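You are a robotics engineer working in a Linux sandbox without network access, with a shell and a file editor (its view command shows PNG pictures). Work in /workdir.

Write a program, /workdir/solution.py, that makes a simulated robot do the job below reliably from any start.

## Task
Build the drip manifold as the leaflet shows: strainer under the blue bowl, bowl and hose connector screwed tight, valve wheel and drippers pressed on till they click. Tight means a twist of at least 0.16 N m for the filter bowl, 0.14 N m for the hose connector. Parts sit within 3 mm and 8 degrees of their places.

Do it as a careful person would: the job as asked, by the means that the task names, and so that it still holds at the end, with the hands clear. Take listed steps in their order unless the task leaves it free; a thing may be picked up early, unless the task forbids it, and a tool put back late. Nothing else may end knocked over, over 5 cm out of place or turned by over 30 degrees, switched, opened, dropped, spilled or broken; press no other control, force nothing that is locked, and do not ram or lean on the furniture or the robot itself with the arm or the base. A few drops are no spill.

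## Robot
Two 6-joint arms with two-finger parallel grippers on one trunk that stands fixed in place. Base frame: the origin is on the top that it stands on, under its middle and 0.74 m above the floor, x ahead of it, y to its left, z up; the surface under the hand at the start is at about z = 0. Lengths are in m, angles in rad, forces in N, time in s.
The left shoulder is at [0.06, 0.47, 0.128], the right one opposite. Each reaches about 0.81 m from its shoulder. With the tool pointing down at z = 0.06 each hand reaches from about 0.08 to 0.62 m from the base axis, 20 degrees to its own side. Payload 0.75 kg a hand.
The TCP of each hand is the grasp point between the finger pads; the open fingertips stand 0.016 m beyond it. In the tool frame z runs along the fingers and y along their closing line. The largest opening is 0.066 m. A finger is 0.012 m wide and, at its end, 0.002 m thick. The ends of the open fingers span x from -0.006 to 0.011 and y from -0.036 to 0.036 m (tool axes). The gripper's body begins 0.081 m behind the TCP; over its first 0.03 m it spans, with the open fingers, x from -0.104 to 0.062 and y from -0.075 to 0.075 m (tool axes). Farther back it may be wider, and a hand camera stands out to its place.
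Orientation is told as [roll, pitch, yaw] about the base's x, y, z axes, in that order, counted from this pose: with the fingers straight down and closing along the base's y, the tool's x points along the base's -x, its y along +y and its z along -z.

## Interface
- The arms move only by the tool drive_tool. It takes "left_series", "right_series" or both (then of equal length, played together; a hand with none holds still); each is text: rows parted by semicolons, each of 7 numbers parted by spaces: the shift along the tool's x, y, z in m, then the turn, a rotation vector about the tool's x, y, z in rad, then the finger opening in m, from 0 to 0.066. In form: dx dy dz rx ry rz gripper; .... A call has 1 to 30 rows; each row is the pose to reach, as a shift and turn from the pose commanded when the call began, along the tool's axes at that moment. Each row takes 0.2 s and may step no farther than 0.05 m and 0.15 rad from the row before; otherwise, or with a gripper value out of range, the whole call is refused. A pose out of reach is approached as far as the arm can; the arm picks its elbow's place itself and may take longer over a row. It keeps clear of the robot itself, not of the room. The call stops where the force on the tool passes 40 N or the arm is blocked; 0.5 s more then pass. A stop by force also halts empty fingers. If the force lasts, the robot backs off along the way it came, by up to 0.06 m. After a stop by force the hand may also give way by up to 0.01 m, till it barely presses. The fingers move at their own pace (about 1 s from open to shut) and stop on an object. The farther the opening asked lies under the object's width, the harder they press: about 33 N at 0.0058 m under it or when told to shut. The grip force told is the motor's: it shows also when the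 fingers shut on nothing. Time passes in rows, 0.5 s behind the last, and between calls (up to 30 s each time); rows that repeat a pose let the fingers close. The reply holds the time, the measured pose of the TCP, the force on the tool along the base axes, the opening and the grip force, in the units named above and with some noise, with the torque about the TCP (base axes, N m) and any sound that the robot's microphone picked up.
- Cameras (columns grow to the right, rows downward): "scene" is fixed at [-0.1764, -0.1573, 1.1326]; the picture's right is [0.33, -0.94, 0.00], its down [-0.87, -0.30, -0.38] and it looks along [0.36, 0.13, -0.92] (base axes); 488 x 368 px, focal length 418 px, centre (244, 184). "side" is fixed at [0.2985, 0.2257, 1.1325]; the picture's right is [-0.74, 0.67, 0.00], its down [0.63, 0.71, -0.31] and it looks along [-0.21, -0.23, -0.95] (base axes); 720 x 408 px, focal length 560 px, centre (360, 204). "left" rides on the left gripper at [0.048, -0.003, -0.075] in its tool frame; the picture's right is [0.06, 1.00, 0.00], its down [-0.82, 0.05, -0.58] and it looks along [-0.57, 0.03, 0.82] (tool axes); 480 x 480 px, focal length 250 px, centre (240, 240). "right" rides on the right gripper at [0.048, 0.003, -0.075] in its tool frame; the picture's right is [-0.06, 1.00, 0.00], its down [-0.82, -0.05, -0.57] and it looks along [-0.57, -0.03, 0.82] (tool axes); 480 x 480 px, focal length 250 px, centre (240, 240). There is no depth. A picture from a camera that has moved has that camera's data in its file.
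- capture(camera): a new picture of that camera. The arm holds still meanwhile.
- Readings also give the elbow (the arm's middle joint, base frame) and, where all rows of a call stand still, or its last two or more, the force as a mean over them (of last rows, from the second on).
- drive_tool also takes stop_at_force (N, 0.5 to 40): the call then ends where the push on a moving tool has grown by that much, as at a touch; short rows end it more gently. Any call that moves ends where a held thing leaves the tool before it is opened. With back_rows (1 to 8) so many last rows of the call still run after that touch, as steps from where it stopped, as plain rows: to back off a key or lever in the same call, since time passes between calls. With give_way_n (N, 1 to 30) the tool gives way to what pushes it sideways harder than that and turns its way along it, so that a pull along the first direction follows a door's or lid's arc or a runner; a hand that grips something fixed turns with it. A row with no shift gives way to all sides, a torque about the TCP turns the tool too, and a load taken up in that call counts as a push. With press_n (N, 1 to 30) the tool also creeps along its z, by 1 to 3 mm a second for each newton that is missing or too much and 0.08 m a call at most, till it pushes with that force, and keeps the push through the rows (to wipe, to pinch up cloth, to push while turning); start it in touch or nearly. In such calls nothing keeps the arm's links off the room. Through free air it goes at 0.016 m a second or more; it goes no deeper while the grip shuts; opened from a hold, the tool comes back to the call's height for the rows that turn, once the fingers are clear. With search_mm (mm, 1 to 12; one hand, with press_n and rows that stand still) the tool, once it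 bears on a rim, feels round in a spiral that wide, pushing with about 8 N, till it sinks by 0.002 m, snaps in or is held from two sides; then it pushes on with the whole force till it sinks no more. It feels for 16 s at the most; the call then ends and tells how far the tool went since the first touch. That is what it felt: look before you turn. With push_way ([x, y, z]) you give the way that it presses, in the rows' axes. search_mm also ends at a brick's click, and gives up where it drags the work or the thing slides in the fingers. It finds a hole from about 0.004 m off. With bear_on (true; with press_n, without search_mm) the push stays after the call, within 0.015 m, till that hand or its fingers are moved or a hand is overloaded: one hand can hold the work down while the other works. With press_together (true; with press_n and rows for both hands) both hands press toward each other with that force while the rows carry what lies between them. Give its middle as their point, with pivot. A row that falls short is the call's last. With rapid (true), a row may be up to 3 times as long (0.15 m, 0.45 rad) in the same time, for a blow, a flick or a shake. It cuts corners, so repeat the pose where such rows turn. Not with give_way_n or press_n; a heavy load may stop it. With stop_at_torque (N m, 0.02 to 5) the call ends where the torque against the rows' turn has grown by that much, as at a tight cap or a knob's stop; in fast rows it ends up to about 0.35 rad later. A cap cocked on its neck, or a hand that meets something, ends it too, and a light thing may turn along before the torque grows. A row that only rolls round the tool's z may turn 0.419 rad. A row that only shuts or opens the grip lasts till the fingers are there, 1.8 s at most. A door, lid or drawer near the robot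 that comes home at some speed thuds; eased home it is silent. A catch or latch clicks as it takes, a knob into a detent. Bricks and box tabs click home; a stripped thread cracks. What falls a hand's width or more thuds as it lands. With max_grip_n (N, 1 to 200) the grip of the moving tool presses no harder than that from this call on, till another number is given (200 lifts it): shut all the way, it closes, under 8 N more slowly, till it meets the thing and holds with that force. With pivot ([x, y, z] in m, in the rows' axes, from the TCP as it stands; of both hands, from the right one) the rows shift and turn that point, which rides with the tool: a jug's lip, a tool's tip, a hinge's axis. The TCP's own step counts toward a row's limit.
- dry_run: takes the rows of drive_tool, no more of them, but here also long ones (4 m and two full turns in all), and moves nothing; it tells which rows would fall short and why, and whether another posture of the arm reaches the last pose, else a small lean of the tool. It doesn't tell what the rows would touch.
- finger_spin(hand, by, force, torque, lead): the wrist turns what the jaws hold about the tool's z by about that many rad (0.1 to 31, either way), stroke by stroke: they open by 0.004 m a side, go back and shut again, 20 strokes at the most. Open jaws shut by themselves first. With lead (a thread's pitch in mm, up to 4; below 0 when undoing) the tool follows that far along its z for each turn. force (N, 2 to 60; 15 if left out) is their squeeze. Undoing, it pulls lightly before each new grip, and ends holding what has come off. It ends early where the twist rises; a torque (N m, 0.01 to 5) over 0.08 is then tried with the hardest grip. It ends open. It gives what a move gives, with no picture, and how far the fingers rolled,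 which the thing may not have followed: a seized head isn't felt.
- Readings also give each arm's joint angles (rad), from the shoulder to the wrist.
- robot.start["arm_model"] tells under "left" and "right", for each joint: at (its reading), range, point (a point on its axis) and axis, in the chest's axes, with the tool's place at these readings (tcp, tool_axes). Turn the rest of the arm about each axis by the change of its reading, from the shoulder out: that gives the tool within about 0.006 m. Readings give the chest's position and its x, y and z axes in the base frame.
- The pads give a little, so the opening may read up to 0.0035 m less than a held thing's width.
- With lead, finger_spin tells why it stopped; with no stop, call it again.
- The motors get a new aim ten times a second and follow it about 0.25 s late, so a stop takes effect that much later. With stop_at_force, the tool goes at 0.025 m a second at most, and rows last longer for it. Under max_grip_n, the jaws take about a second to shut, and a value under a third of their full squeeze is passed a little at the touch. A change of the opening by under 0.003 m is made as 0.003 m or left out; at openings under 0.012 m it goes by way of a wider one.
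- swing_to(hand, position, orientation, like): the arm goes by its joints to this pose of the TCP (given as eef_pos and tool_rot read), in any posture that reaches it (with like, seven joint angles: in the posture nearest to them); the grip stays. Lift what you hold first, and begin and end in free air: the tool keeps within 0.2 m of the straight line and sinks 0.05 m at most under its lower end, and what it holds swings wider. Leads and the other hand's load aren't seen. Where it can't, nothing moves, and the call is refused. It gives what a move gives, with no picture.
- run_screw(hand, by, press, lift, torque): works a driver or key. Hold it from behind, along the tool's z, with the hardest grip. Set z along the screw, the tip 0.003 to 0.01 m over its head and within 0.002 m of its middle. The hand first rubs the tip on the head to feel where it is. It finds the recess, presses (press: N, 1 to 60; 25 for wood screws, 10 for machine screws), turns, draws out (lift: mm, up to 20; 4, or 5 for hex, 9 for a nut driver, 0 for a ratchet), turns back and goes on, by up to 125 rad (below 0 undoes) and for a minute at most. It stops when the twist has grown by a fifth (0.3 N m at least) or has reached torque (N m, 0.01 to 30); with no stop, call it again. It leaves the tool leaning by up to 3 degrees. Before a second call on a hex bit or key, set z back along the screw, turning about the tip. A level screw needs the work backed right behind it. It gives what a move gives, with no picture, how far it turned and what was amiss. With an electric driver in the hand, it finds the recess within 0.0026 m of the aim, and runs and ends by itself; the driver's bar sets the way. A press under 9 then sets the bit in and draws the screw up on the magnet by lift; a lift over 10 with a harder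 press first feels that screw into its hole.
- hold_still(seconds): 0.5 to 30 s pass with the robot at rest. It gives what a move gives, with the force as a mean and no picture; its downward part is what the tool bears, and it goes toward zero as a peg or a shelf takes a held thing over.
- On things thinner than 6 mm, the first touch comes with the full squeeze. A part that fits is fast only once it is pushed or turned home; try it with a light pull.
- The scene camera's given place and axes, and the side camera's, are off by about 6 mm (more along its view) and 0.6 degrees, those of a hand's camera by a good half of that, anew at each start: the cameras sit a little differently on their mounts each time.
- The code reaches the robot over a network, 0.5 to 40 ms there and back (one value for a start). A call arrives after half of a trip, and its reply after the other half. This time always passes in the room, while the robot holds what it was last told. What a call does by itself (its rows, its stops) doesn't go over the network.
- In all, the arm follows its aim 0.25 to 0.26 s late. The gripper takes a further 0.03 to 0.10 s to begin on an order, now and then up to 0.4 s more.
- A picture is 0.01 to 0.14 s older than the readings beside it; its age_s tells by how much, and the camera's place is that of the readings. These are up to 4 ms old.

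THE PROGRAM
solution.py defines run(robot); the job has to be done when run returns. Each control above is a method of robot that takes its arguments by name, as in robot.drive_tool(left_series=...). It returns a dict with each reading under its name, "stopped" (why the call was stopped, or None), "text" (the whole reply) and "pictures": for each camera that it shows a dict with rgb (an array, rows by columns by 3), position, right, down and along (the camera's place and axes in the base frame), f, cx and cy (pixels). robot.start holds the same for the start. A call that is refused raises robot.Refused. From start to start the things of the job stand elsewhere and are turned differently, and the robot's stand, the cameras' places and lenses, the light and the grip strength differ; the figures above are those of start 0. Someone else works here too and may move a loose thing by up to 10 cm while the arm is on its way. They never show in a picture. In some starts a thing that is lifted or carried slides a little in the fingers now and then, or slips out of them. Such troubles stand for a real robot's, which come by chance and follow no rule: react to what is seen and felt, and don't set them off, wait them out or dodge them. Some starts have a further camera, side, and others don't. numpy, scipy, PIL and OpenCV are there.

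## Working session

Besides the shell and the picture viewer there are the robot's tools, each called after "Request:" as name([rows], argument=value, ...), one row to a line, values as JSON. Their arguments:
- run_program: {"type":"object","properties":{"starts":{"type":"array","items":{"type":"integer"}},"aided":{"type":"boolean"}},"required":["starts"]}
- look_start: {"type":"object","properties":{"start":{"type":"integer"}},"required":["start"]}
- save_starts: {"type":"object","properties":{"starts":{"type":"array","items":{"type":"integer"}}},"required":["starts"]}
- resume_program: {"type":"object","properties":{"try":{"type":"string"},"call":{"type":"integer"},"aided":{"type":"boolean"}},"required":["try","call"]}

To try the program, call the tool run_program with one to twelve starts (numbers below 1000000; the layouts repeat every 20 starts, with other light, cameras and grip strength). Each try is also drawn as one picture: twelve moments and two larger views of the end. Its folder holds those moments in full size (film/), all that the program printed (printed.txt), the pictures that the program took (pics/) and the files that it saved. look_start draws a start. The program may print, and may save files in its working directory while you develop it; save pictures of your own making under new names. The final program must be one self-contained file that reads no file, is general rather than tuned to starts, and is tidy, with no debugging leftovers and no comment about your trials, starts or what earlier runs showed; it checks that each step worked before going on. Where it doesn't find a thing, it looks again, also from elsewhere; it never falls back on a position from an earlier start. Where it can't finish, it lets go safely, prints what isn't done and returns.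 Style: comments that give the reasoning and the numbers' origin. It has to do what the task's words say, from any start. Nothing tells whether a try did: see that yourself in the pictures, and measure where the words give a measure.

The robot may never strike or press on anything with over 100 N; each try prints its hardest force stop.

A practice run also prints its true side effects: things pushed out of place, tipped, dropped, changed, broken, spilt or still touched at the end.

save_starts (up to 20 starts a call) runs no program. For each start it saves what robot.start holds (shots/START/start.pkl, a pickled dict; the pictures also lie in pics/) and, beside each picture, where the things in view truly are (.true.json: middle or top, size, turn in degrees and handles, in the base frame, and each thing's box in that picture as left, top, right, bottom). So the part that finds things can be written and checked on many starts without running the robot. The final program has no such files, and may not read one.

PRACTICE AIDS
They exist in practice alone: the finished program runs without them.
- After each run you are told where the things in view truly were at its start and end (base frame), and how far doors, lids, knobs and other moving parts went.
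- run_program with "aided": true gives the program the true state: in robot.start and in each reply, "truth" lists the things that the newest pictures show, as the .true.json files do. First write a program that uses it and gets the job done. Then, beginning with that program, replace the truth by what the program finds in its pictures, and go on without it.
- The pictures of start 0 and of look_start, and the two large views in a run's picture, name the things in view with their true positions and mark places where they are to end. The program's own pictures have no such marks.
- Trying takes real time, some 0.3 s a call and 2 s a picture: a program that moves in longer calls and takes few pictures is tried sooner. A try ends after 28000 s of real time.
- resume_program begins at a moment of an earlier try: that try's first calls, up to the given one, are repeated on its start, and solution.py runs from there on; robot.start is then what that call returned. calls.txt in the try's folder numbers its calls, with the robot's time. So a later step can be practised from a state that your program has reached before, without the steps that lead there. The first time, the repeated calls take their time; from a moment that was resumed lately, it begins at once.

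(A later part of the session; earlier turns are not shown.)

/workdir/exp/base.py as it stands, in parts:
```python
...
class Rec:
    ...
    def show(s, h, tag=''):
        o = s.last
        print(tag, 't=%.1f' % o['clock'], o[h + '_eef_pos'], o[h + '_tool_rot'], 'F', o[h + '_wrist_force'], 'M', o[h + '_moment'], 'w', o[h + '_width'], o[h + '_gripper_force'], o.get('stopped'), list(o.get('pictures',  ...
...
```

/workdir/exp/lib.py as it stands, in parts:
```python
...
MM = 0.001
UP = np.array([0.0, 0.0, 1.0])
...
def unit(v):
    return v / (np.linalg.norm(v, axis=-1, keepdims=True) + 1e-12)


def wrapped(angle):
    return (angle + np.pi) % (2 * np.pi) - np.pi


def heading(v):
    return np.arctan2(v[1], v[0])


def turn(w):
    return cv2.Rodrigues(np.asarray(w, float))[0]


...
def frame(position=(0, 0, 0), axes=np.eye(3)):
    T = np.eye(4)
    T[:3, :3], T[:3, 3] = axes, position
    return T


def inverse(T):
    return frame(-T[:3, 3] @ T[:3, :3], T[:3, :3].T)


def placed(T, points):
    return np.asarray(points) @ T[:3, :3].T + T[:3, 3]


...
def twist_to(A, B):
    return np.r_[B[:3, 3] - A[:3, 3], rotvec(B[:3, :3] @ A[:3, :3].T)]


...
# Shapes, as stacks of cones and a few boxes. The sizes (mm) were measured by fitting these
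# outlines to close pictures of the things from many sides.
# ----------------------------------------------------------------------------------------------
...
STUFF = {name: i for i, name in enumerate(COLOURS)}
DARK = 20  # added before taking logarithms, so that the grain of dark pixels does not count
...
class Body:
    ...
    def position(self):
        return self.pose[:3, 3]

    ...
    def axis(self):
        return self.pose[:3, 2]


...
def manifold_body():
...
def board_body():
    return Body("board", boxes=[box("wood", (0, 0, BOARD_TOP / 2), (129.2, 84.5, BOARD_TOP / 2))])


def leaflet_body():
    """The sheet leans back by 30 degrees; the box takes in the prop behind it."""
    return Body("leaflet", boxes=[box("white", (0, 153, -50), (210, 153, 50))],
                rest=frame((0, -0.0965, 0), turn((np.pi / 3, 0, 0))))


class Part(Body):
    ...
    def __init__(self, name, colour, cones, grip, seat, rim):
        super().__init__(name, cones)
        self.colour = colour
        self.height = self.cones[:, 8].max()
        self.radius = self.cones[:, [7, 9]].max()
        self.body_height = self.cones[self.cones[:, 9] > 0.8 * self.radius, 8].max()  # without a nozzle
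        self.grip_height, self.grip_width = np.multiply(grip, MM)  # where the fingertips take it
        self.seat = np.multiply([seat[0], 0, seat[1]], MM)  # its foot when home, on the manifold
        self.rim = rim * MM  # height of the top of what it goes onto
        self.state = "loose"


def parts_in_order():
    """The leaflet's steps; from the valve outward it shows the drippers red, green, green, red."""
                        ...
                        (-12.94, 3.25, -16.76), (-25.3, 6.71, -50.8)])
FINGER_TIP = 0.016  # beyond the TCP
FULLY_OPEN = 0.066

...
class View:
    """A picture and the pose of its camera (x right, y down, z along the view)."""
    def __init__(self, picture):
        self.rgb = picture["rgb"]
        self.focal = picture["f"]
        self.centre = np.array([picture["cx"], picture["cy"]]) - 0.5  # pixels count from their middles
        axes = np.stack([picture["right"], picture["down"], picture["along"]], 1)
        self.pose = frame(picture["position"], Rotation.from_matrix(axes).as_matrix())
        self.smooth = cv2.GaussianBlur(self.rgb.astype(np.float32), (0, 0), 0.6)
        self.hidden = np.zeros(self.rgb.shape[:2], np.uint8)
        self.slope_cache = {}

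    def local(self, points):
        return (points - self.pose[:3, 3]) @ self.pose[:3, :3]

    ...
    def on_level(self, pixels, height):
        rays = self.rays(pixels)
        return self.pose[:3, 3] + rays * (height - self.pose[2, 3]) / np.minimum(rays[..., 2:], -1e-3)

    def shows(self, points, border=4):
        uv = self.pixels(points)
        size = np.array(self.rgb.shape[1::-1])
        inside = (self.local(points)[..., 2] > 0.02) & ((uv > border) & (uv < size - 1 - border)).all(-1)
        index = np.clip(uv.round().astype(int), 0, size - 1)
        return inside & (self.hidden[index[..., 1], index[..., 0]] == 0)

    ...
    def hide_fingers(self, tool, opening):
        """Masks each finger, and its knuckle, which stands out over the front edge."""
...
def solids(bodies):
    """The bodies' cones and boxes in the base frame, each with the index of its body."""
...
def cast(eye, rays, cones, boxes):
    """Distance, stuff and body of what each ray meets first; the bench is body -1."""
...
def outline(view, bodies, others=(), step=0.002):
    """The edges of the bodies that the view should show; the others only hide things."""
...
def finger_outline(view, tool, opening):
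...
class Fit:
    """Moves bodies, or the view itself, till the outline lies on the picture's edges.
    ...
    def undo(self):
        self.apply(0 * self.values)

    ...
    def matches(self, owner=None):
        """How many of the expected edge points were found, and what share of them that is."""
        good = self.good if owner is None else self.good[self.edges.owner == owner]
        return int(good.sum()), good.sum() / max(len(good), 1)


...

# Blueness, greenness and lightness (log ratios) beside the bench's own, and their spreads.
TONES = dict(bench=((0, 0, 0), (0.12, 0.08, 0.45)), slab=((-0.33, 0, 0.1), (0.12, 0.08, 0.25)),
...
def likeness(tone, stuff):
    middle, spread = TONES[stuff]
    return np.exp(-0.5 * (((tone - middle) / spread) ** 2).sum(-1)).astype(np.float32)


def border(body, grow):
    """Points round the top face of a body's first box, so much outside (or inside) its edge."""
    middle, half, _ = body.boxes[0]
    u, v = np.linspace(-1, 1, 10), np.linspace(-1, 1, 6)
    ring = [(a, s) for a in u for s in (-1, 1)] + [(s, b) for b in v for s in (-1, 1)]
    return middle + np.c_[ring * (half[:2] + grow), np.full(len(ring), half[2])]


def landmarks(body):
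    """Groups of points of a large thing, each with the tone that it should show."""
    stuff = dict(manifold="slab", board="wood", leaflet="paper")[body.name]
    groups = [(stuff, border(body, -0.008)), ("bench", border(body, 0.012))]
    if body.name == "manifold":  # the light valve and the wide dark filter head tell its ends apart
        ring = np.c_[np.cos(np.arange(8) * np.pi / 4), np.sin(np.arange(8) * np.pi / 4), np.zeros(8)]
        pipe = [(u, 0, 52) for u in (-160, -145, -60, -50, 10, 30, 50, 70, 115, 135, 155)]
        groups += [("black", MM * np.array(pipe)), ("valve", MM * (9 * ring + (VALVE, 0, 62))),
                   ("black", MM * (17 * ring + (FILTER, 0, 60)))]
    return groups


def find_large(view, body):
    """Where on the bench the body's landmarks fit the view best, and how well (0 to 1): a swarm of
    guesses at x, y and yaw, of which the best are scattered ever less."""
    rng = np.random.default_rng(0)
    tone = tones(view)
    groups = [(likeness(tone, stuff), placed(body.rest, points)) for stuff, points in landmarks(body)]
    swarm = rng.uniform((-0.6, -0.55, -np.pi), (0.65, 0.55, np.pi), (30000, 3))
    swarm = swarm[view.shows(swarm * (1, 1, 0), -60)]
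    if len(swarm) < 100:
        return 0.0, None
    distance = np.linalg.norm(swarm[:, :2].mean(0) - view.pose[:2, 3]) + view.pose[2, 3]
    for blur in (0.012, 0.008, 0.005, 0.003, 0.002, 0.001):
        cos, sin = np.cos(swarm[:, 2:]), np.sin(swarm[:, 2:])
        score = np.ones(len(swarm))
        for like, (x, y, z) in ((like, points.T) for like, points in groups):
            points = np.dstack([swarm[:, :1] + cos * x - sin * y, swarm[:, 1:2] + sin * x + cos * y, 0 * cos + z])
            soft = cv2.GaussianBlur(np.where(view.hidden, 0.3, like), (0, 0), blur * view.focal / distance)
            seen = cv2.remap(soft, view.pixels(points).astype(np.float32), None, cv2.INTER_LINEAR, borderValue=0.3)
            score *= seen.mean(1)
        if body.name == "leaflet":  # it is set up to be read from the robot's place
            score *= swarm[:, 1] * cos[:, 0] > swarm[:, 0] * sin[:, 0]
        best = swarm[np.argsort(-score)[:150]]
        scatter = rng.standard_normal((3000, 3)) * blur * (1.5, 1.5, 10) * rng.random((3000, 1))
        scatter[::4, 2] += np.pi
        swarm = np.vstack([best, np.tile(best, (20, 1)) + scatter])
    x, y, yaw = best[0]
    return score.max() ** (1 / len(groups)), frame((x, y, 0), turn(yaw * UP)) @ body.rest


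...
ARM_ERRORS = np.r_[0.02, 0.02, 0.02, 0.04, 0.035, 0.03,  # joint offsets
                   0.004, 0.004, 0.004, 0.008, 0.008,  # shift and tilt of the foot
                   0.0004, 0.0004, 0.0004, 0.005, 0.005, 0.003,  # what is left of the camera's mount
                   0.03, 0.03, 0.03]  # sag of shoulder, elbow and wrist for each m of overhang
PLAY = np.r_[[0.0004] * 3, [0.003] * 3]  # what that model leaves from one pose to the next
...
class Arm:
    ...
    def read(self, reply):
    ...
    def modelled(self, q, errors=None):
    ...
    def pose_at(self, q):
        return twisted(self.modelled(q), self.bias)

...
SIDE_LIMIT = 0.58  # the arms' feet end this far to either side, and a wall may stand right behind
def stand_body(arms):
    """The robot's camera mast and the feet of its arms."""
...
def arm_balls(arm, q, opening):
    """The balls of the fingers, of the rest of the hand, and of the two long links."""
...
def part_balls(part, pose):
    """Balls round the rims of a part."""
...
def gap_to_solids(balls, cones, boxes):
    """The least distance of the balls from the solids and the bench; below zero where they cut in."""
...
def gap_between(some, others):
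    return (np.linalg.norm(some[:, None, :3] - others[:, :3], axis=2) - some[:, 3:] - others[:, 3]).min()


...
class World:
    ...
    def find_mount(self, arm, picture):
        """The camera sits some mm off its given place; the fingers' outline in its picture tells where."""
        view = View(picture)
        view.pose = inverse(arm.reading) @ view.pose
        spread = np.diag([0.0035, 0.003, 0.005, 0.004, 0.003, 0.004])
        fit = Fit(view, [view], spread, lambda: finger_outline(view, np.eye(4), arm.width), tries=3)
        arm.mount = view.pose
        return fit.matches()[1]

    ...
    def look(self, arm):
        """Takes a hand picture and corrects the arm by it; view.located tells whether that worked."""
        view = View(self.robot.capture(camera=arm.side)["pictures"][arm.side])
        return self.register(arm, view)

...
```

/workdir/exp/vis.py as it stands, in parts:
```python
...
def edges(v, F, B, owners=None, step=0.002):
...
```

```bash
cd /workdir && python - <<'E'
s=open('src/25_finding.py').read()
i=s.index('# Blueness'); j=s.index('def border')
s=s[:i]+'''# Blueness, greenness and lightness (logarithms of ratios) beside the bench's own, and their spreads,
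# as sampled in pictures of all cameras.
TONES = dict(bench=((0, 0, -0.1), (0.12, 0.06, 0.45)), slab=((-0.32, 0, 0.05), (0.1, 0.06, 0.28)),
             black=((-0.25, 0, -0.8), (0.13, 0.06, 0.38)), valve=((-0.25, 0, 0.1), (0.15, 0.15, 0.3)),
             wood=((-0.72, 0.085, 0.05), (0.17, 0.055, 0.4)), white=((-0.33, 0, 0.4), (0.1, 0.06, 0.18)),
             yellow=((-1.25, 0.32, 0), (0.3, 0.1, 0.45)), orange=((-1.4, 0.04, -0.4), (0.25, 0.09, 0.5)),
             red=((-1.25, -0.42, -0.45), (0.35, 0.17, 0.5)), green=((-0.25, 0.52, -0.35), (0.25, 0.17, 0.5)),
             blue=((0.58, 0, -0.3), (0.22, 0.1, 0.5)))


def tones(view):
    """The picture's tones beside the bench's, which is the bluest large area in front of the robot."""
    if view.tones is None:
        red, green, blue = np.log(view.smooth + DARK).transpose(2, 0, 1)
        tone = np.dstack([blue - red, green - (red + blue) / 2, (red + green + blue) / 3])
        points = np.mgrid[-0.05:0.4:0.01, -0.4:0.4:0.01, 0:1].reshape(3, -1).T
        u, v = view.pixels(points[view.shows(points)]).round().astype(int).T
        sample = tone[v, u][np.abs(tone[v, u, 0] - 0.35) < 0.25]  # no camera's cast is stronger
        bench = (0.33, 0.02, 5.1)
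        if len(sample) > 30:
            bench = np.median(sample[sample[:, 0] >= np.median(sample[:, 0])], 0)
        view.tones = (tone - bench).astype(np.float32)
    return view.tones


def unlikeness(tone, stuff):
    middle, spread = np.float32(TONES[stuff])
    return (((tone - middle) / spread) ** 2).sum(-1)


def shows_stuff(view, stuff):
    """The pixels that are more like this stuff than like any other. White shades into grey."""
    if view.nearest is None:
        view.nearest = np.argmin([unlikeness(tones(view), name) for name in TONES], 0)
    names = ("white", "slab", "valve") if stuff == "white" else (stuff,)
    return np.isin(view.nearest, [list(TONES).index(name) for name in names]) & (view.hidden == 0)


'''+s[j:]
s=s.replace('leaflet="paper"','leaflet="white"')
s=s.replace('''    tone = tones(view)
    groups = [(likeness(tone, stuff), placed(body.rest, points)) for stuff, points in landmarks(body)]
''','''    groups = [(np.exp(-0.4 * unlikeness(tones(view), stuff)), placed(body.rest, points))
              for stuff, points in landmarks(body)]
''')
s+='''

def silhouette(view, part, others=()):
    """A grid of pixels round a part, and at which of them its own colour should show."""
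    middle = placed(part.pose, part.height / 2 * UP)
    size = 1.3 * np.hypot(part.radius, part.height / 2) * view.focal / max(view.local(middle)[2], 0.03)
    pixels = (view.pixels(middle) + size * np.mgrid[-1:1:30j, -1:1:30j].reshape(2, -1).T).round().astype(int)
    pixels = pixels[((pixels >= 0) & (pixels < view.rgb.shape[1::-1])).all(1)]
    pixels = pixels[view.hidden[pixels[:, 1], pixels[:, 0]] == 0]
    _, stuff, owner = cast(view.pose[:3, 3], view.rays(pixels), *solids([part, *others]))
    return pixels, (owner == 0) & (stuff == STUFF[part.colour])


def colour_share(view, part, others):
    """What share of the part shows its colour where it is thought to be; None if it is out of sight."""
    pixels, own = silhouette(view, part, others)
    if own.sum() < 40 or not view.shows(placed(part.pose, part.height / 2 * UP), -10):
        return None
    return shows_stuff(view, part.colour)[pixels[own, 1], pixels[own, 0]].mean()


def blobs(view, part, others):
    """Patches of a part's colour and size that the other things do not explain, each as a mask, its
    middle pixel and the height of what lies under it."""
    mask = cv2.morphologyEx(shows_stuff(view, part.colour).astype(np.uint8), cv2.MORPH_OPEN, np.ones((3, 3)))
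    eye, (v, u) = view.pose[:3, 3], np.nonzero(mask[::3, ::3])
    if not len(u):
        return
    rays = view.rays(3.0 * np.c_[u, v])
    distance, stuff, owner = (np.concatenate(column) for column in zip(*(
        cast(eye, rays[i:i + 2000], *solids(others)) for i in range(0, len(rays), 2000))))
    like = [STUFF[part.colour], STUFF["white"]] + [STUFF[name] for name in (
        ("slab", "valve", "steel", "barb", "black", "mesh") if part.colour == "white" else ("brass",))]
    explained = np.zeros_like(mask)
    explained[3 * v, 3 * u] = np.isin(stuff, like) | (distance > 1.5 * eye[2] + 0.25)
    mask[cv2.dilate(explained, np.ones((7, 7))) > 0] = 0
    join = int(0.014 * view.focal / eye[2]) if part.colour == "yellow" else 2  # across the strainer's mesh
    count, labels = cv2.connectedComponents(cv2.dilate(mask, np.ones((join + 1, join + 1))))
    for label in range(1, count):
        patch = (labels == label) & (mask > 0)
        middle = np.mean(np.nonzero(patch), 1)[::-1]
        ray = view.rays(middle[None])
        depth = cast(eye, ray, *solids([body for body in others if body.boxes]))[0][0]
        area = patch.sum() * (depth / view.focal) ** 2
        if 0.25 < area / (np.pi * part.radius ** 2) < 7 and patch.sum() > 8:
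            yield patch, middle, (eye + depth * ray[0])[2]


def resting_poses(view, part, patch, middle, ground):
    """The ways in which the part may rest at a patch, each with how well it covers it, best first."""
    ways = [(np.eye(3), part.height / 2)]
    if part.body_height > 0.9 * part.height:  # it has a flat top to stand on
        ways.append((turn((np.pi, 0, 0)), part.height / 2))
    ways += [(turn(yaw * UP) @ turn((0, np.pi / 2, 0)), part.radius) for yaw in np.arange(16) * np.pi / 8]
    found = []
    for axes, height in ways:
        aim = middle
        for _ in range(2):  # the second time with its own middle pixel on the patch's
            part.pose = frame(view.on_level(aim, ground + height) - axes[:, 2] * part.height / 2, axes)
            pixels, own = silhouette(view, part)
            aim = aim + middle - pixels[own].mean(0) if own.any() else aim
        shown = patch[pixels[:, 1], pixels[:, 0]]
        found.append(((own & shown).sum() / max((own | shown).sum(), 1), part.pose))
    part.pose = None
    return sorted(found, key=lambda entry: -entry[0])
'''
open('src/25_finding.py','w').write(s)
s=open('src/20_vision.py').read()
s=s.replace('''        self.slope_cache = {}
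''','''        self.slope_cache, self.tones, self.nearest = {}, None, None  # worked out when first needed
''')
open('src/20_vision.py','w').write(s)
E
cat > src/40_world.py <<'E'


# ----------------------------------------------------------------------------------------------
# What is known of the bench. One Kalman filter holds both arms' errors and the places of the
# manifold and the board; each hand picture that shows one of the two improves all of them.
# ----------------------------------------------------------------------------------------------

class World:
    ROUGH = np.array([0.015, 0.015, 0.05])  # x, y and yaw of a thing found by its colours

    def __init__(self, robot):
        self.robot = robot
        self.arms = [Arm(robot, "left"), Arm(robot, "right")]
        self.manifold, self.board = self.fixtures = manifold_body(), board_body()
        self.leaflet, self.stand = leaflet_body(), stand_body(self.arms)
        self.parts = parts_in_order()
        self.scores = {}  # how well each large thing was seen when it was found
        self.wide_views = []
        # Square root of the covariance: the arms' errors, then x, y and yaw of each fixture.
        self.spread = np.diag(np.r_[ARM_ERRORS, ARM_ERRORS, self.ROUGH, self.ROUGH])
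        for arm in self.arms:
            self.find_mount(arm, robot.start["pictures"][arm.side])

    def find_mount(self, arm, picture):
        """The camera sits some mm off its given place; the fingers' outline in its picture tells where."""
        view = View(picture)
        view.pose = inverse(arm.reading) @ view.pose
        spread = np.diag([0.0035, 0.003, 0.005, 0.004, 0.003, 0.004])
        fit = Fit(view, [view], spread, lambda: finger_outline(view, np.eye(4), arm.width), tries=3)
        arm.mount = view.pose
        return fit.matches()[1]

    def bodies(self, but=()):
        for arm in self.arms:
            if arm.held:
                arm.held.pose = arm.pose @ arm.held.in_hand
        for part in self.parts:
            if part.on_manifold is not None:
                part.pose = self.manifold.pose @ part.on_manifold
        return [body for body in (*self.fixtures, self.leaflet, self.stand, *self.parts)
                if body.pose is not None and body not in but]

    def ground(self, position):
        """The height of the bench, board or slab at a place."""
        flat = solids([body for body in self.fixtures if body.pose is not None])[1]
        return 1 - cast(np.r_[position[:2], 1], -UP[None], np.zeros((0, 12)), flat)[0][0]

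    # ------------------------------------------------------------------ the large things

    def find_large(self, view, bodies):
        for body in bodies:
            score, pose = find_large(view, body)
            if score > max(self.scores.get(body, 0), 0.55):  # chance patterns score up to 0.55
                self.scores[body], body.pose = score, pose

    def loosen(self, fixture, doubt):
        """Allows for a fixture having moved by about so much."""
        first = 2 * len(ARM_ERRORS) + 3 * self.fixtures.index(fixture)
        extra = np.zeros(len(self.spread))
        extra[first:first + 3] = doubt * self.ROUGH / self.ROUGH[0]
        self.spread = np.linalg.cholesky(self.spread @ self.spread.T + np.diag(extra ** 2 + 1e-14))

    def fixed_views(self):
        cameras = [name for name in ("scene", "side") if name in self.robot.start["pictures"]]
        return [View(self.robot.capture(camera=name)["pictures"][name]) for name in cameras]

    def hand_view(self, arm):
        view = View(self.robot.capture(camera=arm.side)["pictures"][arm.side])
        tool = arm.modelled(arm.q)
        view.pose = tool @ arm.mount
        view.hide_fingers(tool, arm.width)
        return view

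    def look(self, arm):
        """Takes a hand picture and corrects the arm by it; view.located tells whether that worked.
        A fixture that is not where it was is looked for anew."""
        view = self.hand_view(arm)
        astray = self.register(arm, view)
        if astray:
            before = [fixture.pose for fixture in self.fixtures], self.spread
            for fixture in astray:
                self.loosen(fixture, 0.015)
            if self.register(arm, view):
                for fixture in astray:
                    self.scores[fixture] = 0
                self.find_large(view, astray)
                if self.register(arm, view) and not view.located:
                    (self.manifold.pose, self.board.pose), self.spread = before
        return view

    def register(self, arm, view):
        """Fits the fixtures' outlines to a hand picture; returns those that are plainly elsewhere."""
        tool = arm.modelled(arm.q)
        view.pose = tool @ arm.mount
        n = len(ARM_ERRORS)
        own = self.arms.index(arm) * n + np.arange(n)
        # Twists of manifold, board and camera for each unknown of the filter and of this pose's play.
        effect = np.zeros((18, len(self.spread) + 6))
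        effect[[0, 1, 5, 6, 7, 11], 2 * n + np.arange(6)] = 1
        for i, nudge in zip(own, 1e-5 * np.eye(n)):
            effect[12:, i] = twist_to(view.pose, arm.modelled(arm.q, arm.errors + nudge) @ arm.mount) / 1e-5
        effect[12:, -6:] = np.eye(6)
        effect[12:15, -3:] = np.cross(np.eye(3), view.pose[:3, 3] - tool[:3, 3]).T
        spread = np.c_[effect[:, :-6] @ self.spread, effect[:, -6:] * PLAY]

        def predict():
            if arm.held:
                arm.held.pose = view.pose @ inverse(arm.mount) @ arm.held.in_hand
            return outline(view, self.fixtures, others)

        others = self.bodies(but=self.fixtures)
        fit = view.fit = Fit(view, [*self.fixtures, view], spread, predict)
        astray = [fixture for i, fixture in enumerate(self.fixtures)
                  if (fit.edges.owner == i).sum() > 80 and fit.matches(i)[1] < 0.4]
        count, share = fit.matches()
        view.located = count >= 30 and share > 0.5
        if view.located:
            change = self.spread @ fit.values[:-6]
            for i, each in enumerate(self.arms):
                each.errors = each.errors + change[i * n:(i + 1) * n]
            self.spread = self.spread @ np.linalg.cholesky(fit.covariance[:-6, :-6])
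            arm.bias = twist_to(arm.modelled(arm.q), view.pose @ inverse(arm.mount))
        else:
            fit.undo()
            arm.bias = np.zeros(6)
        return astray

    # ------------------------------------------------------------------ the parts

    def fit_part(self, view, part, spread):
        """Fits a part's outline; the fit is kept only if most of its edges and its colour are there."""
        others = self.bodies(but=[part])
        fit = Fit(view, [part], spread, lambda: outline(view, [part], others, 0.0012))
        count, share = fit.matches()
        fit.accepted = count >= 12 and share > 0.5 and (colour_share(view, part, others) or 0) > 0.45
        if not fit.accepted:
            fit.undo()
        return fit

    def see_resting(self, view, part, doubt=0.004):
        """A standing part can only have shifted; a lying one may also have turned and dipped."""
        spread = np.eye(6)[:, :3] * (doubt, doubt, 0.0004)
        if abs(part.axis[2]) < 0.8:
            lever, across = -part.axis * part.body_height / 2, unit(np.cross(UP, part.axis))
            spread = np.c_[spread, 0.2 * np.r_[np.cross(UP, lever), UP], 0.1 * np.r_[np.cross(across, lever), across]]
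        return self.fit_part(view, part, spread)

    def see_held(self, view, arm, doubt=1.0):
        """Between the pads a part can slide and swing, but hardly shift or lean toward one of them."""
        part, tool = arm.held, arm.pose
        self.bodies()
        x, y, z = tool[:3, :3].T
        lever = part.position - placed(tool, PINCH)
        spread = np.c_[np.r_[x, 0 * x] * 0.002 * doubt, np.r_[y, 0 * y] * 0.0005, np.r_[z, 0 * z] * 0.002 * doubt,
                       np.r_[np.cross(y, lever), y] * 0.04 * doubt, np.r_[np.cross(x, lever), x] * 0.015]
        fit = self.fit_part(view, part, spread)
        part.in_hand = inverse(tool) @ part.pose
        return fit

    def find_part(self, view, part):
        """Looks for a part all over a picture; part.pose stays None if it is not there."""
        part.pose, found = None, []
        for blob in blobs(view, part, self.bodies()):
            poses = resting_poses(view, part, *blob)
            standing = [entry for entry in poses if entry[1][2, 2] > 0.9]
            for cover, pose in standing + [entry for entry in poses[:3] if entry is not standing[0]]:
                part.pose = frame(pose[:3, 3] + (self.ground(pose[:3, 3]) - blob[2]) * UP, pose[:3, :3])
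                if cover > 0.4 and self.on_bench(part.position):
                    fit = self.see_resting(view, part)
                    count, share = fit.matches()
                    # Parts stand unless they have fallen, which settles close calls.
                    found.append((cover + share * fit.accepted + 0.15 * (part.axis[2] > 0.9), part.pose))
        part.pose = max(found, key=lambda entry: entry[0])[1] if found else None

    def review_parts(self, view):
        """Forgets loose parts that a picture shows to be gone, and looks for all that are missing."""
        loose = [part for part in self.parts if part.state == "loose"]
        for part in loose:
            if part.pose is not None and np.linalg.norm(part.position - view.pose[:3, 3]) < 0.35:
                share = colour_share(view, part, self.bodies(but=[part]))
                if share is not None and share < 0.25:
                    part.pose = None
        for part in loose:
            if part.pose is None:
                self.find_part(view, part)

    def on_bench(self, position):
        return -0.25 < position[0] < 0.6 and abs(position[1]) < SIDE_LIMIT

    def bare_bench(self, position, radius):
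        """Whether some wide picture has shown the bench's own colour all round a place."""
        angle = np.arange(12) * np.pi / 6
        points = position * (1, 1, 0) + radius * np.c_[np.cos(angle), np.sin(angle), 0 * angle]
        bare = np.zeros(len(points), bool)
        for view, mask in self.wide_views:
            seen = view.shows(points)
            u, v = view.pixels(points[seen]).round().astype(int).T
            bare[seen] |= mask[v, u]
        return bare.all()

    # ------------------------------------------------------------------ clearance

    def clearance(self, arm, but=(), opening=None, carrying=True):
        """A function that gives the least gap of the arm, at some joint angles, to all that is known."""
        opening = max(arm.opening, arm.width) if opening is None else opening
        things = solids(self.bodies(but=[arm.held, self.leaflet, *but]))
        leaflet = solids([self.leaflet]) if self.leaflet.pose is not None else things
        other = self.other(arm)
        other_balls = np.vstack(arm_balls(other, other.q, FULLY_OPEN))

        def gap(q):
            fingers, hand, links = arm_balls(arm, q, opening)
            if arm.held and carrying:
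                fingers = np.vstack([fingers, part_balls(arm.held, arm.pose_at(q) @ arm.held.in_hand)])
            # The hand's shape is known to 5 mm, the leaflet's place and the other arm's to 20 mm.
            balls = np.vstack([fingers, np.vstack([hand, links]) + (0, 0, 0, 0.005)])
            return min(gap_to_solids(balls, *things), gap_to_solids(balls, *leaflet) - 0.02 * (leaflet is not things),
                       gap_between(balls, other_balls) - 0.02, gap_between(hand[:-2], links[:6]) - 0.005,
                       SIDE_LIMIT + 0.005 - (np.abs(balls[:, 1]) + balls[:, 3]).max())

        return gap

    def other(self, arm):
        return self.arms[1 - self.arms.index(arm)]
E
python - <<'E'
s=open('/workdir/src/10_shapes.py').read()
s=s.replace('''        self.state = "loose"
''','''        self.state = "loose"  # then "held", "started" (on its seat, but not yet fast) and "home"
        self.in_hand = self.on_manifold = None  # its pose in what carries it
''')
s=s.replace('''FINGER_TIP = 0.016  # beyond the TCP
''','''PINCH = MM * np.array([3.5, 0, 16])  # the middle of the fingertips' ends
''')
open('/workdir/src/10_shapes.py','w').write(s)
E
cat src/[0-9]*.py exp/dbg.py > exp/lib.py; cat > exp/t5.py <<'E'
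import sys; sys.path.insert(0,'/workdir/exp')
from lib import *
import json
np.set_printoptions(suppress=True,linewidth=220,formatter={'float':lambda x:f'{x:4.0f}'})
for s in range(20):
    d=pickle.load(open(f'shots/{s}/start.pkl','rb'))
    TT=[t for f in ('scene','side','left','right') for t in json.load(open(f'shots/{s}/pics/000_{f}.true.json'))['things']]
    T={t['name']:t for t in TT}
    class R: pass
    r=R(); r.start=d; w=World(r); t0=time.time()
    v=View(d['pictures']['scene']); w.find_large(v,[w.manifold,w.board,w.leaflet]); out=f'{s:2d}'
    for b,n in ((w.manifold,'drip manifold'),(w.leaflet,'manifold leaflet')):
        out+=f' | {b.name[:4]} {w.scores.get(b,0):.2f}'
        if b.pose is not None and n in T:
            Q=b.pose@inverse(b.rest); out+=f" {(Q[:2,3]-T[n]['centre'][:2])*1000} {np.degrees(wrapped(heading(Q[:3,0])-np.radians(T[n]['yaw']))):4.0f}"
    w.review_parts(v)
    for p in w.parts:
        out+=' -' if p.pose is None else f" {p.colour[0]}{min(np.linalg.norm(p.position[:2]-t['centre'][:2]) for t in TT if t['name']==p.name)*1000:.0f}{'' if p.axis[2]>0.9 else 'L'}"
    print(out,f'{time.time()-t0:.1f}s')
E
python exp/t5.py
```

```text
 0 | mani 0.88 [  -3   -6]   -0 | leaf 0.77 [   6   -3]    0 y6 b7 o7 w13L r7 g7 g6 r6 2.7s
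 1 | mani 0.81 [  -8    6]   -0 | leaf 0.78 [  -1   13]   -0 y13 b11 o10 w10L r11 g10 g10 r11 2.2s
 2 | mani 0.84 [ -16   -6]   -0 | leaf 0.89 [  -8   -2]    2 y14 b17 o17 w14 r18 g17 g17 r18 2.3s
 3 | mani 0.79 [  -2   -2]    0 | leaf 0.71 [ -14   -5]    0 y14 b15 o13 w12 r14 g14 g13 r16 2.4s
 4 | mani 0.86 [  -1   17]   -1 | leaf 0.94 [  -2   15]   -1 y19 b18 o17 w17 r19 g18 g18 r19 2.6s
 5 | mani 0.87 [  -1   -4]   -0 | leaf 0.85 [   4    4]    0 y4 b2 o3 w10L r2 g3 g3 r2 2.4s
 6 | mani 0.75 [   9    9]   -4 | leaf 0.84 [  11    8]   -1 y17L b18 o15 w14 r16 g16 g16 r16 2.7s
 7 | mani 0.55 [ -25   41] -175 | leaf 0.95 y7 b5 o6 w13L r5 g6 g6 r5 2.1s
 8 | mani 0.87 [ -11   -2]    0 | leaf 0.96 [  -4    6]    1 y8L b9 o7 w15L r8 g7 g8 r9 1.9s
 9 | mani 0.84 [   2   -4]   -2 | leaf 0.84 [   9   -1]   -0 y15 b14 o12 w16L r14 g13 g13 r13 1.8s
10 | mani 0.86 [  -0   -1]    0 | leaf 0.65 y1 b2 o3 w4 r3 g4 g3 r3 1.8s
11 | mani 0.84 [   2   -5]   -2 | leaf 0.85 y4 b4 o5 w5 r4 g4 g5 r4 1.8s
12 | mani 0.82 [  -6    4]    0 | leaf 0.71 y7 b8 o6 w6 r7 g6 g6 r8 1.7s
13 | mani 0.83 [  -6   -3]    1 | leaf 0.94 [ -10    0]    0 y10 b10 o10 w10 r9 g9 g10 r10 1.9s
14 | mani 0.89 [  -1   -2]   -0 | leaf 0.85 y1 b1 o3 w6L r2 g2 g2 r2 2.7s
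15 | mani 0.82 [  20    7]    1 | leaf 0.92 y19 b19 o18 w24L r18 g17 g18 r18 2.2s
16 | mani 0.82 [  -2   -2]    2 | leaf 0.71 y7 b8 o7 w14L r8 g7 g8 r8 2.4s
17 | mani 0.87 [  -5    5]   -0 | leaf 0.94 [   2    6]   -0 y8 b8 - w13L r8 g7 g7 r8 2.3s
18 | mani 0.86 [  -4  -10]    0 | leaf 0.83 [  -8   -5]   -0 y9 b11 o11 w18L r12 g12 g12 r12 1.8s
19 | mani 0.88 [  -8   -2]   -1 | leaf 0.85 [   0   -1]    0 y3 b2 o1 w1 r2 g1 g2 r2 1.9s
```

```bash
cd /workdir && ls -la . src exp runs && cat build.sh && wc -l src/*.py && cat src/00_head.py src/10_shapes.py
```

```text
.:
total 104
drwxr-xr-x 11 agent agent  4096 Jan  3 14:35 .
drwxr-xr-x 22 root  root   4096 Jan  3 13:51 ..
drwxr-xr-x  2 agent agent  4096 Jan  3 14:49 __pycache__
-rwxr-xr-x  1 agent agent   186 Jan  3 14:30 build.sh
-rw-r--r--  1 agent agent   626 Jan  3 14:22 crop.py
drwxr-xr-x  2 agent agent  4096 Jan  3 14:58 exp
-rw-r--r--  1 agent agent   594 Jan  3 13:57 mont.py
drwxr-xr-x  2 agent agent  4096 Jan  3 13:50 pics
drwxr-xr-x 10 agent agent  4096 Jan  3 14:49 runs
drwxr-xr-x 22 agent agent  4096 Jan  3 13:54 shots
-rw-r--r--  1 agent agent 42140 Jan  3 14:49 solution.py
drwxr-xr-x  2 agent agent  4096 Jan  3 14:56 src
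drwxr-xr-x  3 agent agent  4096 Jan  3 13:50 start0
drwxr-xr-x  2 agent agent  4096 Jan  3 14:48 tmp
-rw-r--r--  1 agent agent  1168 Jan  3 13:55 tools_leaf.py
drwxr-xr-x  2 agent agent  4096 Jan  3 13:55 view

exp:
total 408
drwxr-xr-x  2 agent agent   4096 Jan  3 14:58 .
drwxr-xr-x 11 agent agent   4096 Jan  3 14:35 ..
-rw-r--r--  1 agent agent    904 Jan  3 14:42 a5.py
-rw-r--r--  1 agent agent    341 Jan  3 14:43 a5b.py
-rw-r--r--  1 agent agent    578 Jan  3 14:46 a5c.py
-rw-r--r--  1 agent agent   1577 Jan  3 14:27 armfit.py
-rw-r--r--  1 agent agent   2039 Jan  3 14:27 armfit2.py
-rw-r--r--  1 agent agent   3361 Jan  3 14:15 base.py
-rw-r--r--  1 agent agent   2735 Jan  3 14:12 calman.py
-rw-r--r--  1 agent agent   2197 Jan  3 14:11 calman2.py
-rw-r--r--  1 agent agent   2870 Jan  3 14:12 calman3.py
-rw-r--r--  1 agent agent   3464 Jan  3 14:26 calman4.py
-rw-r--r--  1 agent agent   4596 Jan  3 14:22 calpart.py
-rw-r--r--  1 agent agent   1988 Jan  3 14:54 col.py
-rw-r--r--  1 agent agent   1307 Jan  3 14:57 col2.py
-rw-r--r--  1 agent agent    906 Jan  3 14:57 col3.py
-rw-r--r--  1 agent agent   2218 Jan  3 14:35 dbg.py
-rw-r--r--  1 agent agent   1285 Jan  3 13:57 e1.py
-rw-r--r--  1 agent agent   1438 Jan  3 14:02 e2.py
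-rw-r--r--  1 agent agent    981 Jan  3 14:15 e3.py
-rw-r--r--  1 agent agent   2651 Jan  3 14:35 e4.py
-rw-r--r--  1 agent agent   1094 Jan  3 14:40 e5.py
-rw-r--r--  1 agent agent   1620 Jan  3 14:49 e6.py
-rw-r--r--  1 agent agent   1272 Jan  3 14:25 fing0.py
-rw-r--r--  1 agent agent   3238 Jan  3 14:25 fing1.py
-rw-r--r--  1 agent agent   1110 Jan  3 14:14 gr.py
-rw-r--r--  1 agent agent    842 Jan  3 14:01 init0.pkl
-rw-r--r--  1 agent agent   1221 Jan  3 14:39 jl.py
-rw-r--r--  1 agent agent    694 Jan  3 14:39 jn.py
-rw-r--r--  1 agent agent    890 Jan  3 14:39 jn2.py
-rw-r--r--  1 agent agent    954 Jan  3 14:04 kin.py
-rw-r--r--  1 agent agent   1119 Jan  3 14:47 kp.py
-rw-r--r--  1 agent agent    995 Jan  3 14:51 kp2.py
-rw-r--r--  1 agent agent   1055 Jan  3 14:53 lf.py
-rw-r--r--  1 agent agent  60854 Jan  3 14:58 lib.py
-rw-r--r--  1 agent agent   2809 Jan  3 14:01 ov0.py
-rw-r--r--  1 agent agent 166401 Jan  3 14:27 poses.pkl
-rw-r--r--  1 agent agent   1044 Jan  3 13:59 rect.py
-rw-r--r--  1 agent agent   1252 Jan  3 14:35 t1.py
-rw-r--r--  1 agent agent    492 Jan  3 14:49 t2.py
-rw-r--r--  1 agent agent   1210 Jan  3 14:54 t3.py
-rw-r--r--  1 agent agent    946 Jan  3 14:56 t4.py
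-rw-r--r--  1 agent agent   1156 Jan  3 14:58 t5.py
-rw-r--r--  1 agent agent   1048 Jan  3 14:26 v1.py
-rw-r--r--  1 agent agent   9158 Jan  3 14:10 vis.py

runs:
total 40
drwxr-xr-x 10 agent agent 4096 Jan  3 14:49 .
drwxr-xr-x 11 agent agent 4096 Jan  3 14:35 ..
drwxr-xr-x  3 agent agent 4096 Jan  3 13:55 002_start37
drwxr-xr-x  4 agent agent 4096 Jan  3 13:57 003_start0
drwxr-xr-x  4 agent agent 4096 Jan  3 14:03 004_start0
drwxr-xr-x  4 agent agent 4096 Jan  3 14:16 005_start0
drwxr-xr-x  4 agent agent 4096 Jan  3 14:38 006_start0
drwxr-xr-x  4 agent agent 4096 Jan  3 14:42 007_start0
drwxr-xr-x  4 agent agent 4096 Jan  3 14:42 007_start23
drwxr-xr-x  4 agent agent 4096 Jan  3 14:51 008_start0

src:
total 80
drwxr-xr-x  2 agent agent  4096 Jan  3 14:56 .
drwxr-xr-x 11 agent agent  4096 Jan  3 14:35 ..
-rw-r--r--  1 agent agent  1638 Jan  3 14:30 00_head.py
-rw-r--r--  1 agent agent  6209 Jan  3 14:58 10_shapes.py
-rw-r--r--  1 agent agent 16552 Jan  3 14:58 20_vision.py
-rw-r--r--  1 agent agent  8949 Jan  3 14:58 25_finding.py
-rw-r--r--  1 agent agent 10094 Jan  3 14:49 30_arm.py
-rw-r--r--  1 agent agent  3584 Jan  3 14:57 35_clearance.py
-rw-r--r--  1 agent agent 11610 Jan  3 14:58 40_world.py
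#!/bin/bash
# build.sh [extra files]: concatenates the modules into solution.py
cd /workdir; cat src/[0-9]*.py "$@" > solution.py; python3 -m py_compile solution.py && wc -l solution.py
   63 src/00_head.py
  118 src/10_shapes.py
  309 src/20_vision.py
  156 src/25_finding.py
  197 src/30_arm.py
   67 src/35_clearance.py
  224 src/40_world.py
 1134 total
"""Builds the drip manifold of the leaflet with two soft arms and their cameras."""
import cv2
import numpy as np
from scipy.spatial.transform import Rotation

# ----------------------------------------------------------------------------------------------
# Geometry. A pose is a 4 x 4 matrix; a twist is a shift and then a turn, along the base axes.
# ----------------------------------------------------------------------------------------------

MM = 0.001
UP = np.array([0.0, 0.0, 1.0])
FINGERS_DOWN = np.diag([-1.0, 1.0, -1.0])  # the tool's axes at roll = pitch = yaw = 0


def unit(v):
    return v / (np.linalg.norm(v, axis=-1, keepdims=True) + 1e-12)


def wrapped(angle):
    return (angle + np.pi) % (2 * np.pi) - np.pi


def heading(v):
    return np.arctan2(v[1], v[0])


def turn(w):
    return cv2.Rodrigues(np.asarray(w, float))[0]


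def rotvec(R):
    return Rotation.from_matrix(R).as_rotvec()


def frame(position=(0, 0, 0), axes=np.eye(3)):
    T = np.eye(4)
    T[:3, :3], T[:3, 3] = axes, position
    return T


def inverse(T):
    return frame(-T[:3, 3] @ T[:3, :3], T[:3, :3].T)


def placed(T, points):
    return np.asarray(points) @ T[:3, :3].T + T[:3, 3]


def twisted(T, twist):
    return frame(T[:3, 3] + twist[:3], turn(twist[3:]) @ T[:3, :3])


def twist_to(A, B):
    return np.r_[B[:3, 3] - A[:3, 3], rotvec(B[:3, :3] @ A[:3, :3].T)]


def shifted(T, shift):
    return frame(T[:3, 3] + shift, T[:3, :3])


def tool_axes(yaw, lean=0.0):
    """Fingers down, the hand's camera looking toward yaw; lean swings the tips toward the camera."""
    return turn(yaw * UP) @ FINGERS_DOWN @ turn([0, lean, 0])


# ----------------------------------------------------------------------------------------------
# Shapes, as stacks of cones and a few boxes. The sizes (mm) were measured by fitting these
# outlines to close pictures of the things from many sides.
# ----------------------------------------------------------------------------------------------

# Typical colours. Only their ratios are used, so the light and a camera's cast drop out.
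COLOURS = dict(bench=(120, 155, 195), slab=(165, 165, 160), black=(48, 50, 56), valve=(140, 150, 163),
               brass=(175, 145, 45), barb=(130, 140, 155), steel=(200, 203, 208), wood=(230, 200, 140),
               yellow=(215, 175, 40), mesh=(115, 115, 125), blue=(35, 85, 190), orange=(220, 110, 35),
               white=(225, 225, 225), red=(190, 35, 35), green=(35, 140, 65))
STUFF = {name: i for i, name in enumerate(COLOURS)}
DARK = 20  # added before taking logarithms, so that the grain of dark pixels does not count
LOG_COLOURS = np.log(np.array(list(COLOURS.values()), float) + DARK)


def lathe(stuff, outline, origin=(0, 0, 0), axis=UP):
    """Cones (origin, axis, z0, r0, z1, r1, stuff) through an outline of (height, radius) in mm."""
    return [np.r_[np.multiply(origin, MM), axis, np.multiply([*a, *b], MM), STUFF[stuff]]
            for a, b in zip(outline, outline[1:]) if b[0] > a[0]]


def box(stuff, middle, half):
    return np.multiply(middle, MM), np.multiply(half, MM), STUFF[stuff]


class Body:
    def __init__(self, name, cones=(), boxes=(), rest=np.eye(4)):
        self.name = name
        self.cones = np.reshape(cones, (-1, 11))
        self.boxes = list(boxes)
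        self.rest = rest  # its pose when it stands at the origin
        self.pose = None

    @property
    def position(self):
        return self.pose[:3, 3]

    @property
    def axis(self):
        return self.pose[:3, 2]


# Places along the manifold (mm from the slab's middle, toward the drippers).
INLET, FILTER, VALVE, BARBS = -155.1, -90.4, -22.6, (32.1, 72.1, 112.1, 152.1)
SLAB_TOP, BOARD_TOP = 29.6, 9.0


def manifold_body():
    on_pipe, along = (0, 0, 45.7), (1, 0, 0)
    cones = lathe("black", [(INLET, 11.9), (167, 11.9), (169, 9.9)], on_pipe, along)
    boxes = [box("slab", (0, 0, SLAB_TOP / 2), (178.7, 48.9, SLAB_TOP / 2))]
    for clamp in (-126.3, 92.1):
        cones += lathe("steel", [(clamp - 5, 13.7), (clamp + 5, 13.7)], on_pipe, along)
        boxes.append(box("steel", (clamp, 0, SLAB_TOP + 0.5), (5, 32, 0.5)))
    for barb in BARBS:
        cones += lathe("black", [(45.7, 7.5), (62.6, 7.5)], (barb, 0, 0))
        cones += lathe("barb", [(62.6, 3), (70.8, 3), (71.8, 2.3)], (barb, 0, 0))
    cones += lathe("valve", [(SLAB_TOP, 15.8), (63.7, 15.8), (67.5, 6)], (VALVE, 0, 0))
    cones += lathe("brass", [(67.5, 3.8), (76.2, 3.8), (77.2, 3)], (VALVE, 0, 0))
    cones += lathe("black", [(SLAB_TOP, 21.5), (40, 22.7), (66.9, 22.7), (66.9, 16.9), (78.5, 16.9),
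                             (80, 15.4)], (FILTER, 0, 0))
    cones += lathe("black", [(SLAB_TOP, 14.6), (67, 14.6), (67, 12), (77, 12), (78.5, 10.5)], (INLET, 0, 0))
    return Body("manifold", cones, boxes)


def board_body():
    return Body("board", boxes=[box("wood", (0, 0, BOARD_TOP / 2), (129.2, 84.5, BOARD_TOP / 2))])


def leaflet_body():
    """The sheet leans back by 30 degrees; the box takes in the prop behind it."""
    return Body("leaflet", boxes=[box("white", (0, 153, -50), (210, 153, 50))],
                rest=frame((0, -0.0965, 0), turn((np.pi / 3, 0, 0))))


class Part(Body):
    """A round part. Its origin is the middle of its open foot, and z is its axis."""

    def __init__(self, name, colour, cones, grip, seat, rim):
        super().__init__(name, cones)
        self.colour = colour
        self.height = self.cones[:, 8].max()
        self.radius = self.cones[:, [7, 9]].max()
        self.body_height = self.cones[self.cones[:, 9] > 0.8 * self.radius, 8].max()  # without a nozzle
        self.grip_height, self.grip_width = np.multiply(grip, MM)  # where the fingertips take it
        self.seat = np.multiply([seat[0], 0, seat[1]], MM)  # its foot when home, on the manifold
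        self.rim = rim * MM  # height of the top of what it goes onto
        self.state = "loose"  # then "held", "started" (on its seat, but not yet fast) and "home"
        self.in_hand = self.on_manifold = None  # its pose in what carries it


def parts_in_order():
    """The leaflet's steps; from the valve outward it shows the drippers red, green, green, red."""
    strainer = (lathe("yellow", [(0, 10.9), (12.4, 10.9)]) + lathe("mesh", [(12.4, 10.9), (24.3, 10.9)])
                + lathe("yellow", [(24.3, 10.9), (30.3, 10.9)]) + lathe("mesh", [(30.3, 10.9), (42.2, 10.9)])
                + lathe("yellow", [(42.2, 10.9), (54.7, 10.9), (56, 9.6)]))
    bowl = lathe("blue", [(0, 22.1), (17.4, 22.1), (17.4, 21.4), (58.1, 21.4), (64, 18.2)])
    connector = lathe("orange", [(0, 16.5), (15.8, 16.5), (21, 8.4), (28, 8.4), (28, 7.9), (39.6, 7.9),
                                 (42, 6.7)])
    wheel = lathe("white", [(0, 15.5), (15.8, 15.5), (18, 13.8)])
    dripper = [(0, 8.9), (5.3, 9.7), (12.1, 9.7), (14.8, 8.4), (14.8, 3), (21.9, 3), (25, 2)]
    parts = [Part("strainer", "yellow", strainer, (36, 22), (FILTER, 68), 80),
             Part("filter bowl", "blue", bowl, (40, 43), (FILTER, 67), 80),
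             Part("hose connector", "orange", connector, (5, 33), (INLET, 67), 78.5),
             Part("valve wheel", "white", wheel, (5, 31), (VALVE, 68), 77.2)]
    for barb, colour in zip(BARBS, ("red", "green", "green", "red")):
        parts.append(Part(colour + " dripper", colour, lathe(colour, dripper), (5, 19.5), (barb, 63), 71.8))
    return parts


# Corners of a finger's outline in the tool frame, y counted from its pad: along the front edge to
# the tip, across the tip, and back along the rear edge. Triangulated in the hand cameras' pictures.
FINGER = MM * np.array([(19.0, 24.9, -35.7), (8.96, 2.52, 14.77), (11.4, 0.16, 16.35), (-1.08, -0.05, 16.0),
                        (-12.94, 3.25, -16.76), (-25.3, 6.71, -50.8)])
PINCH = MM * np.array([3.5, 0, 16])  # the middle of the fingertips' ends
FULLY_OPEN = 0.066
```

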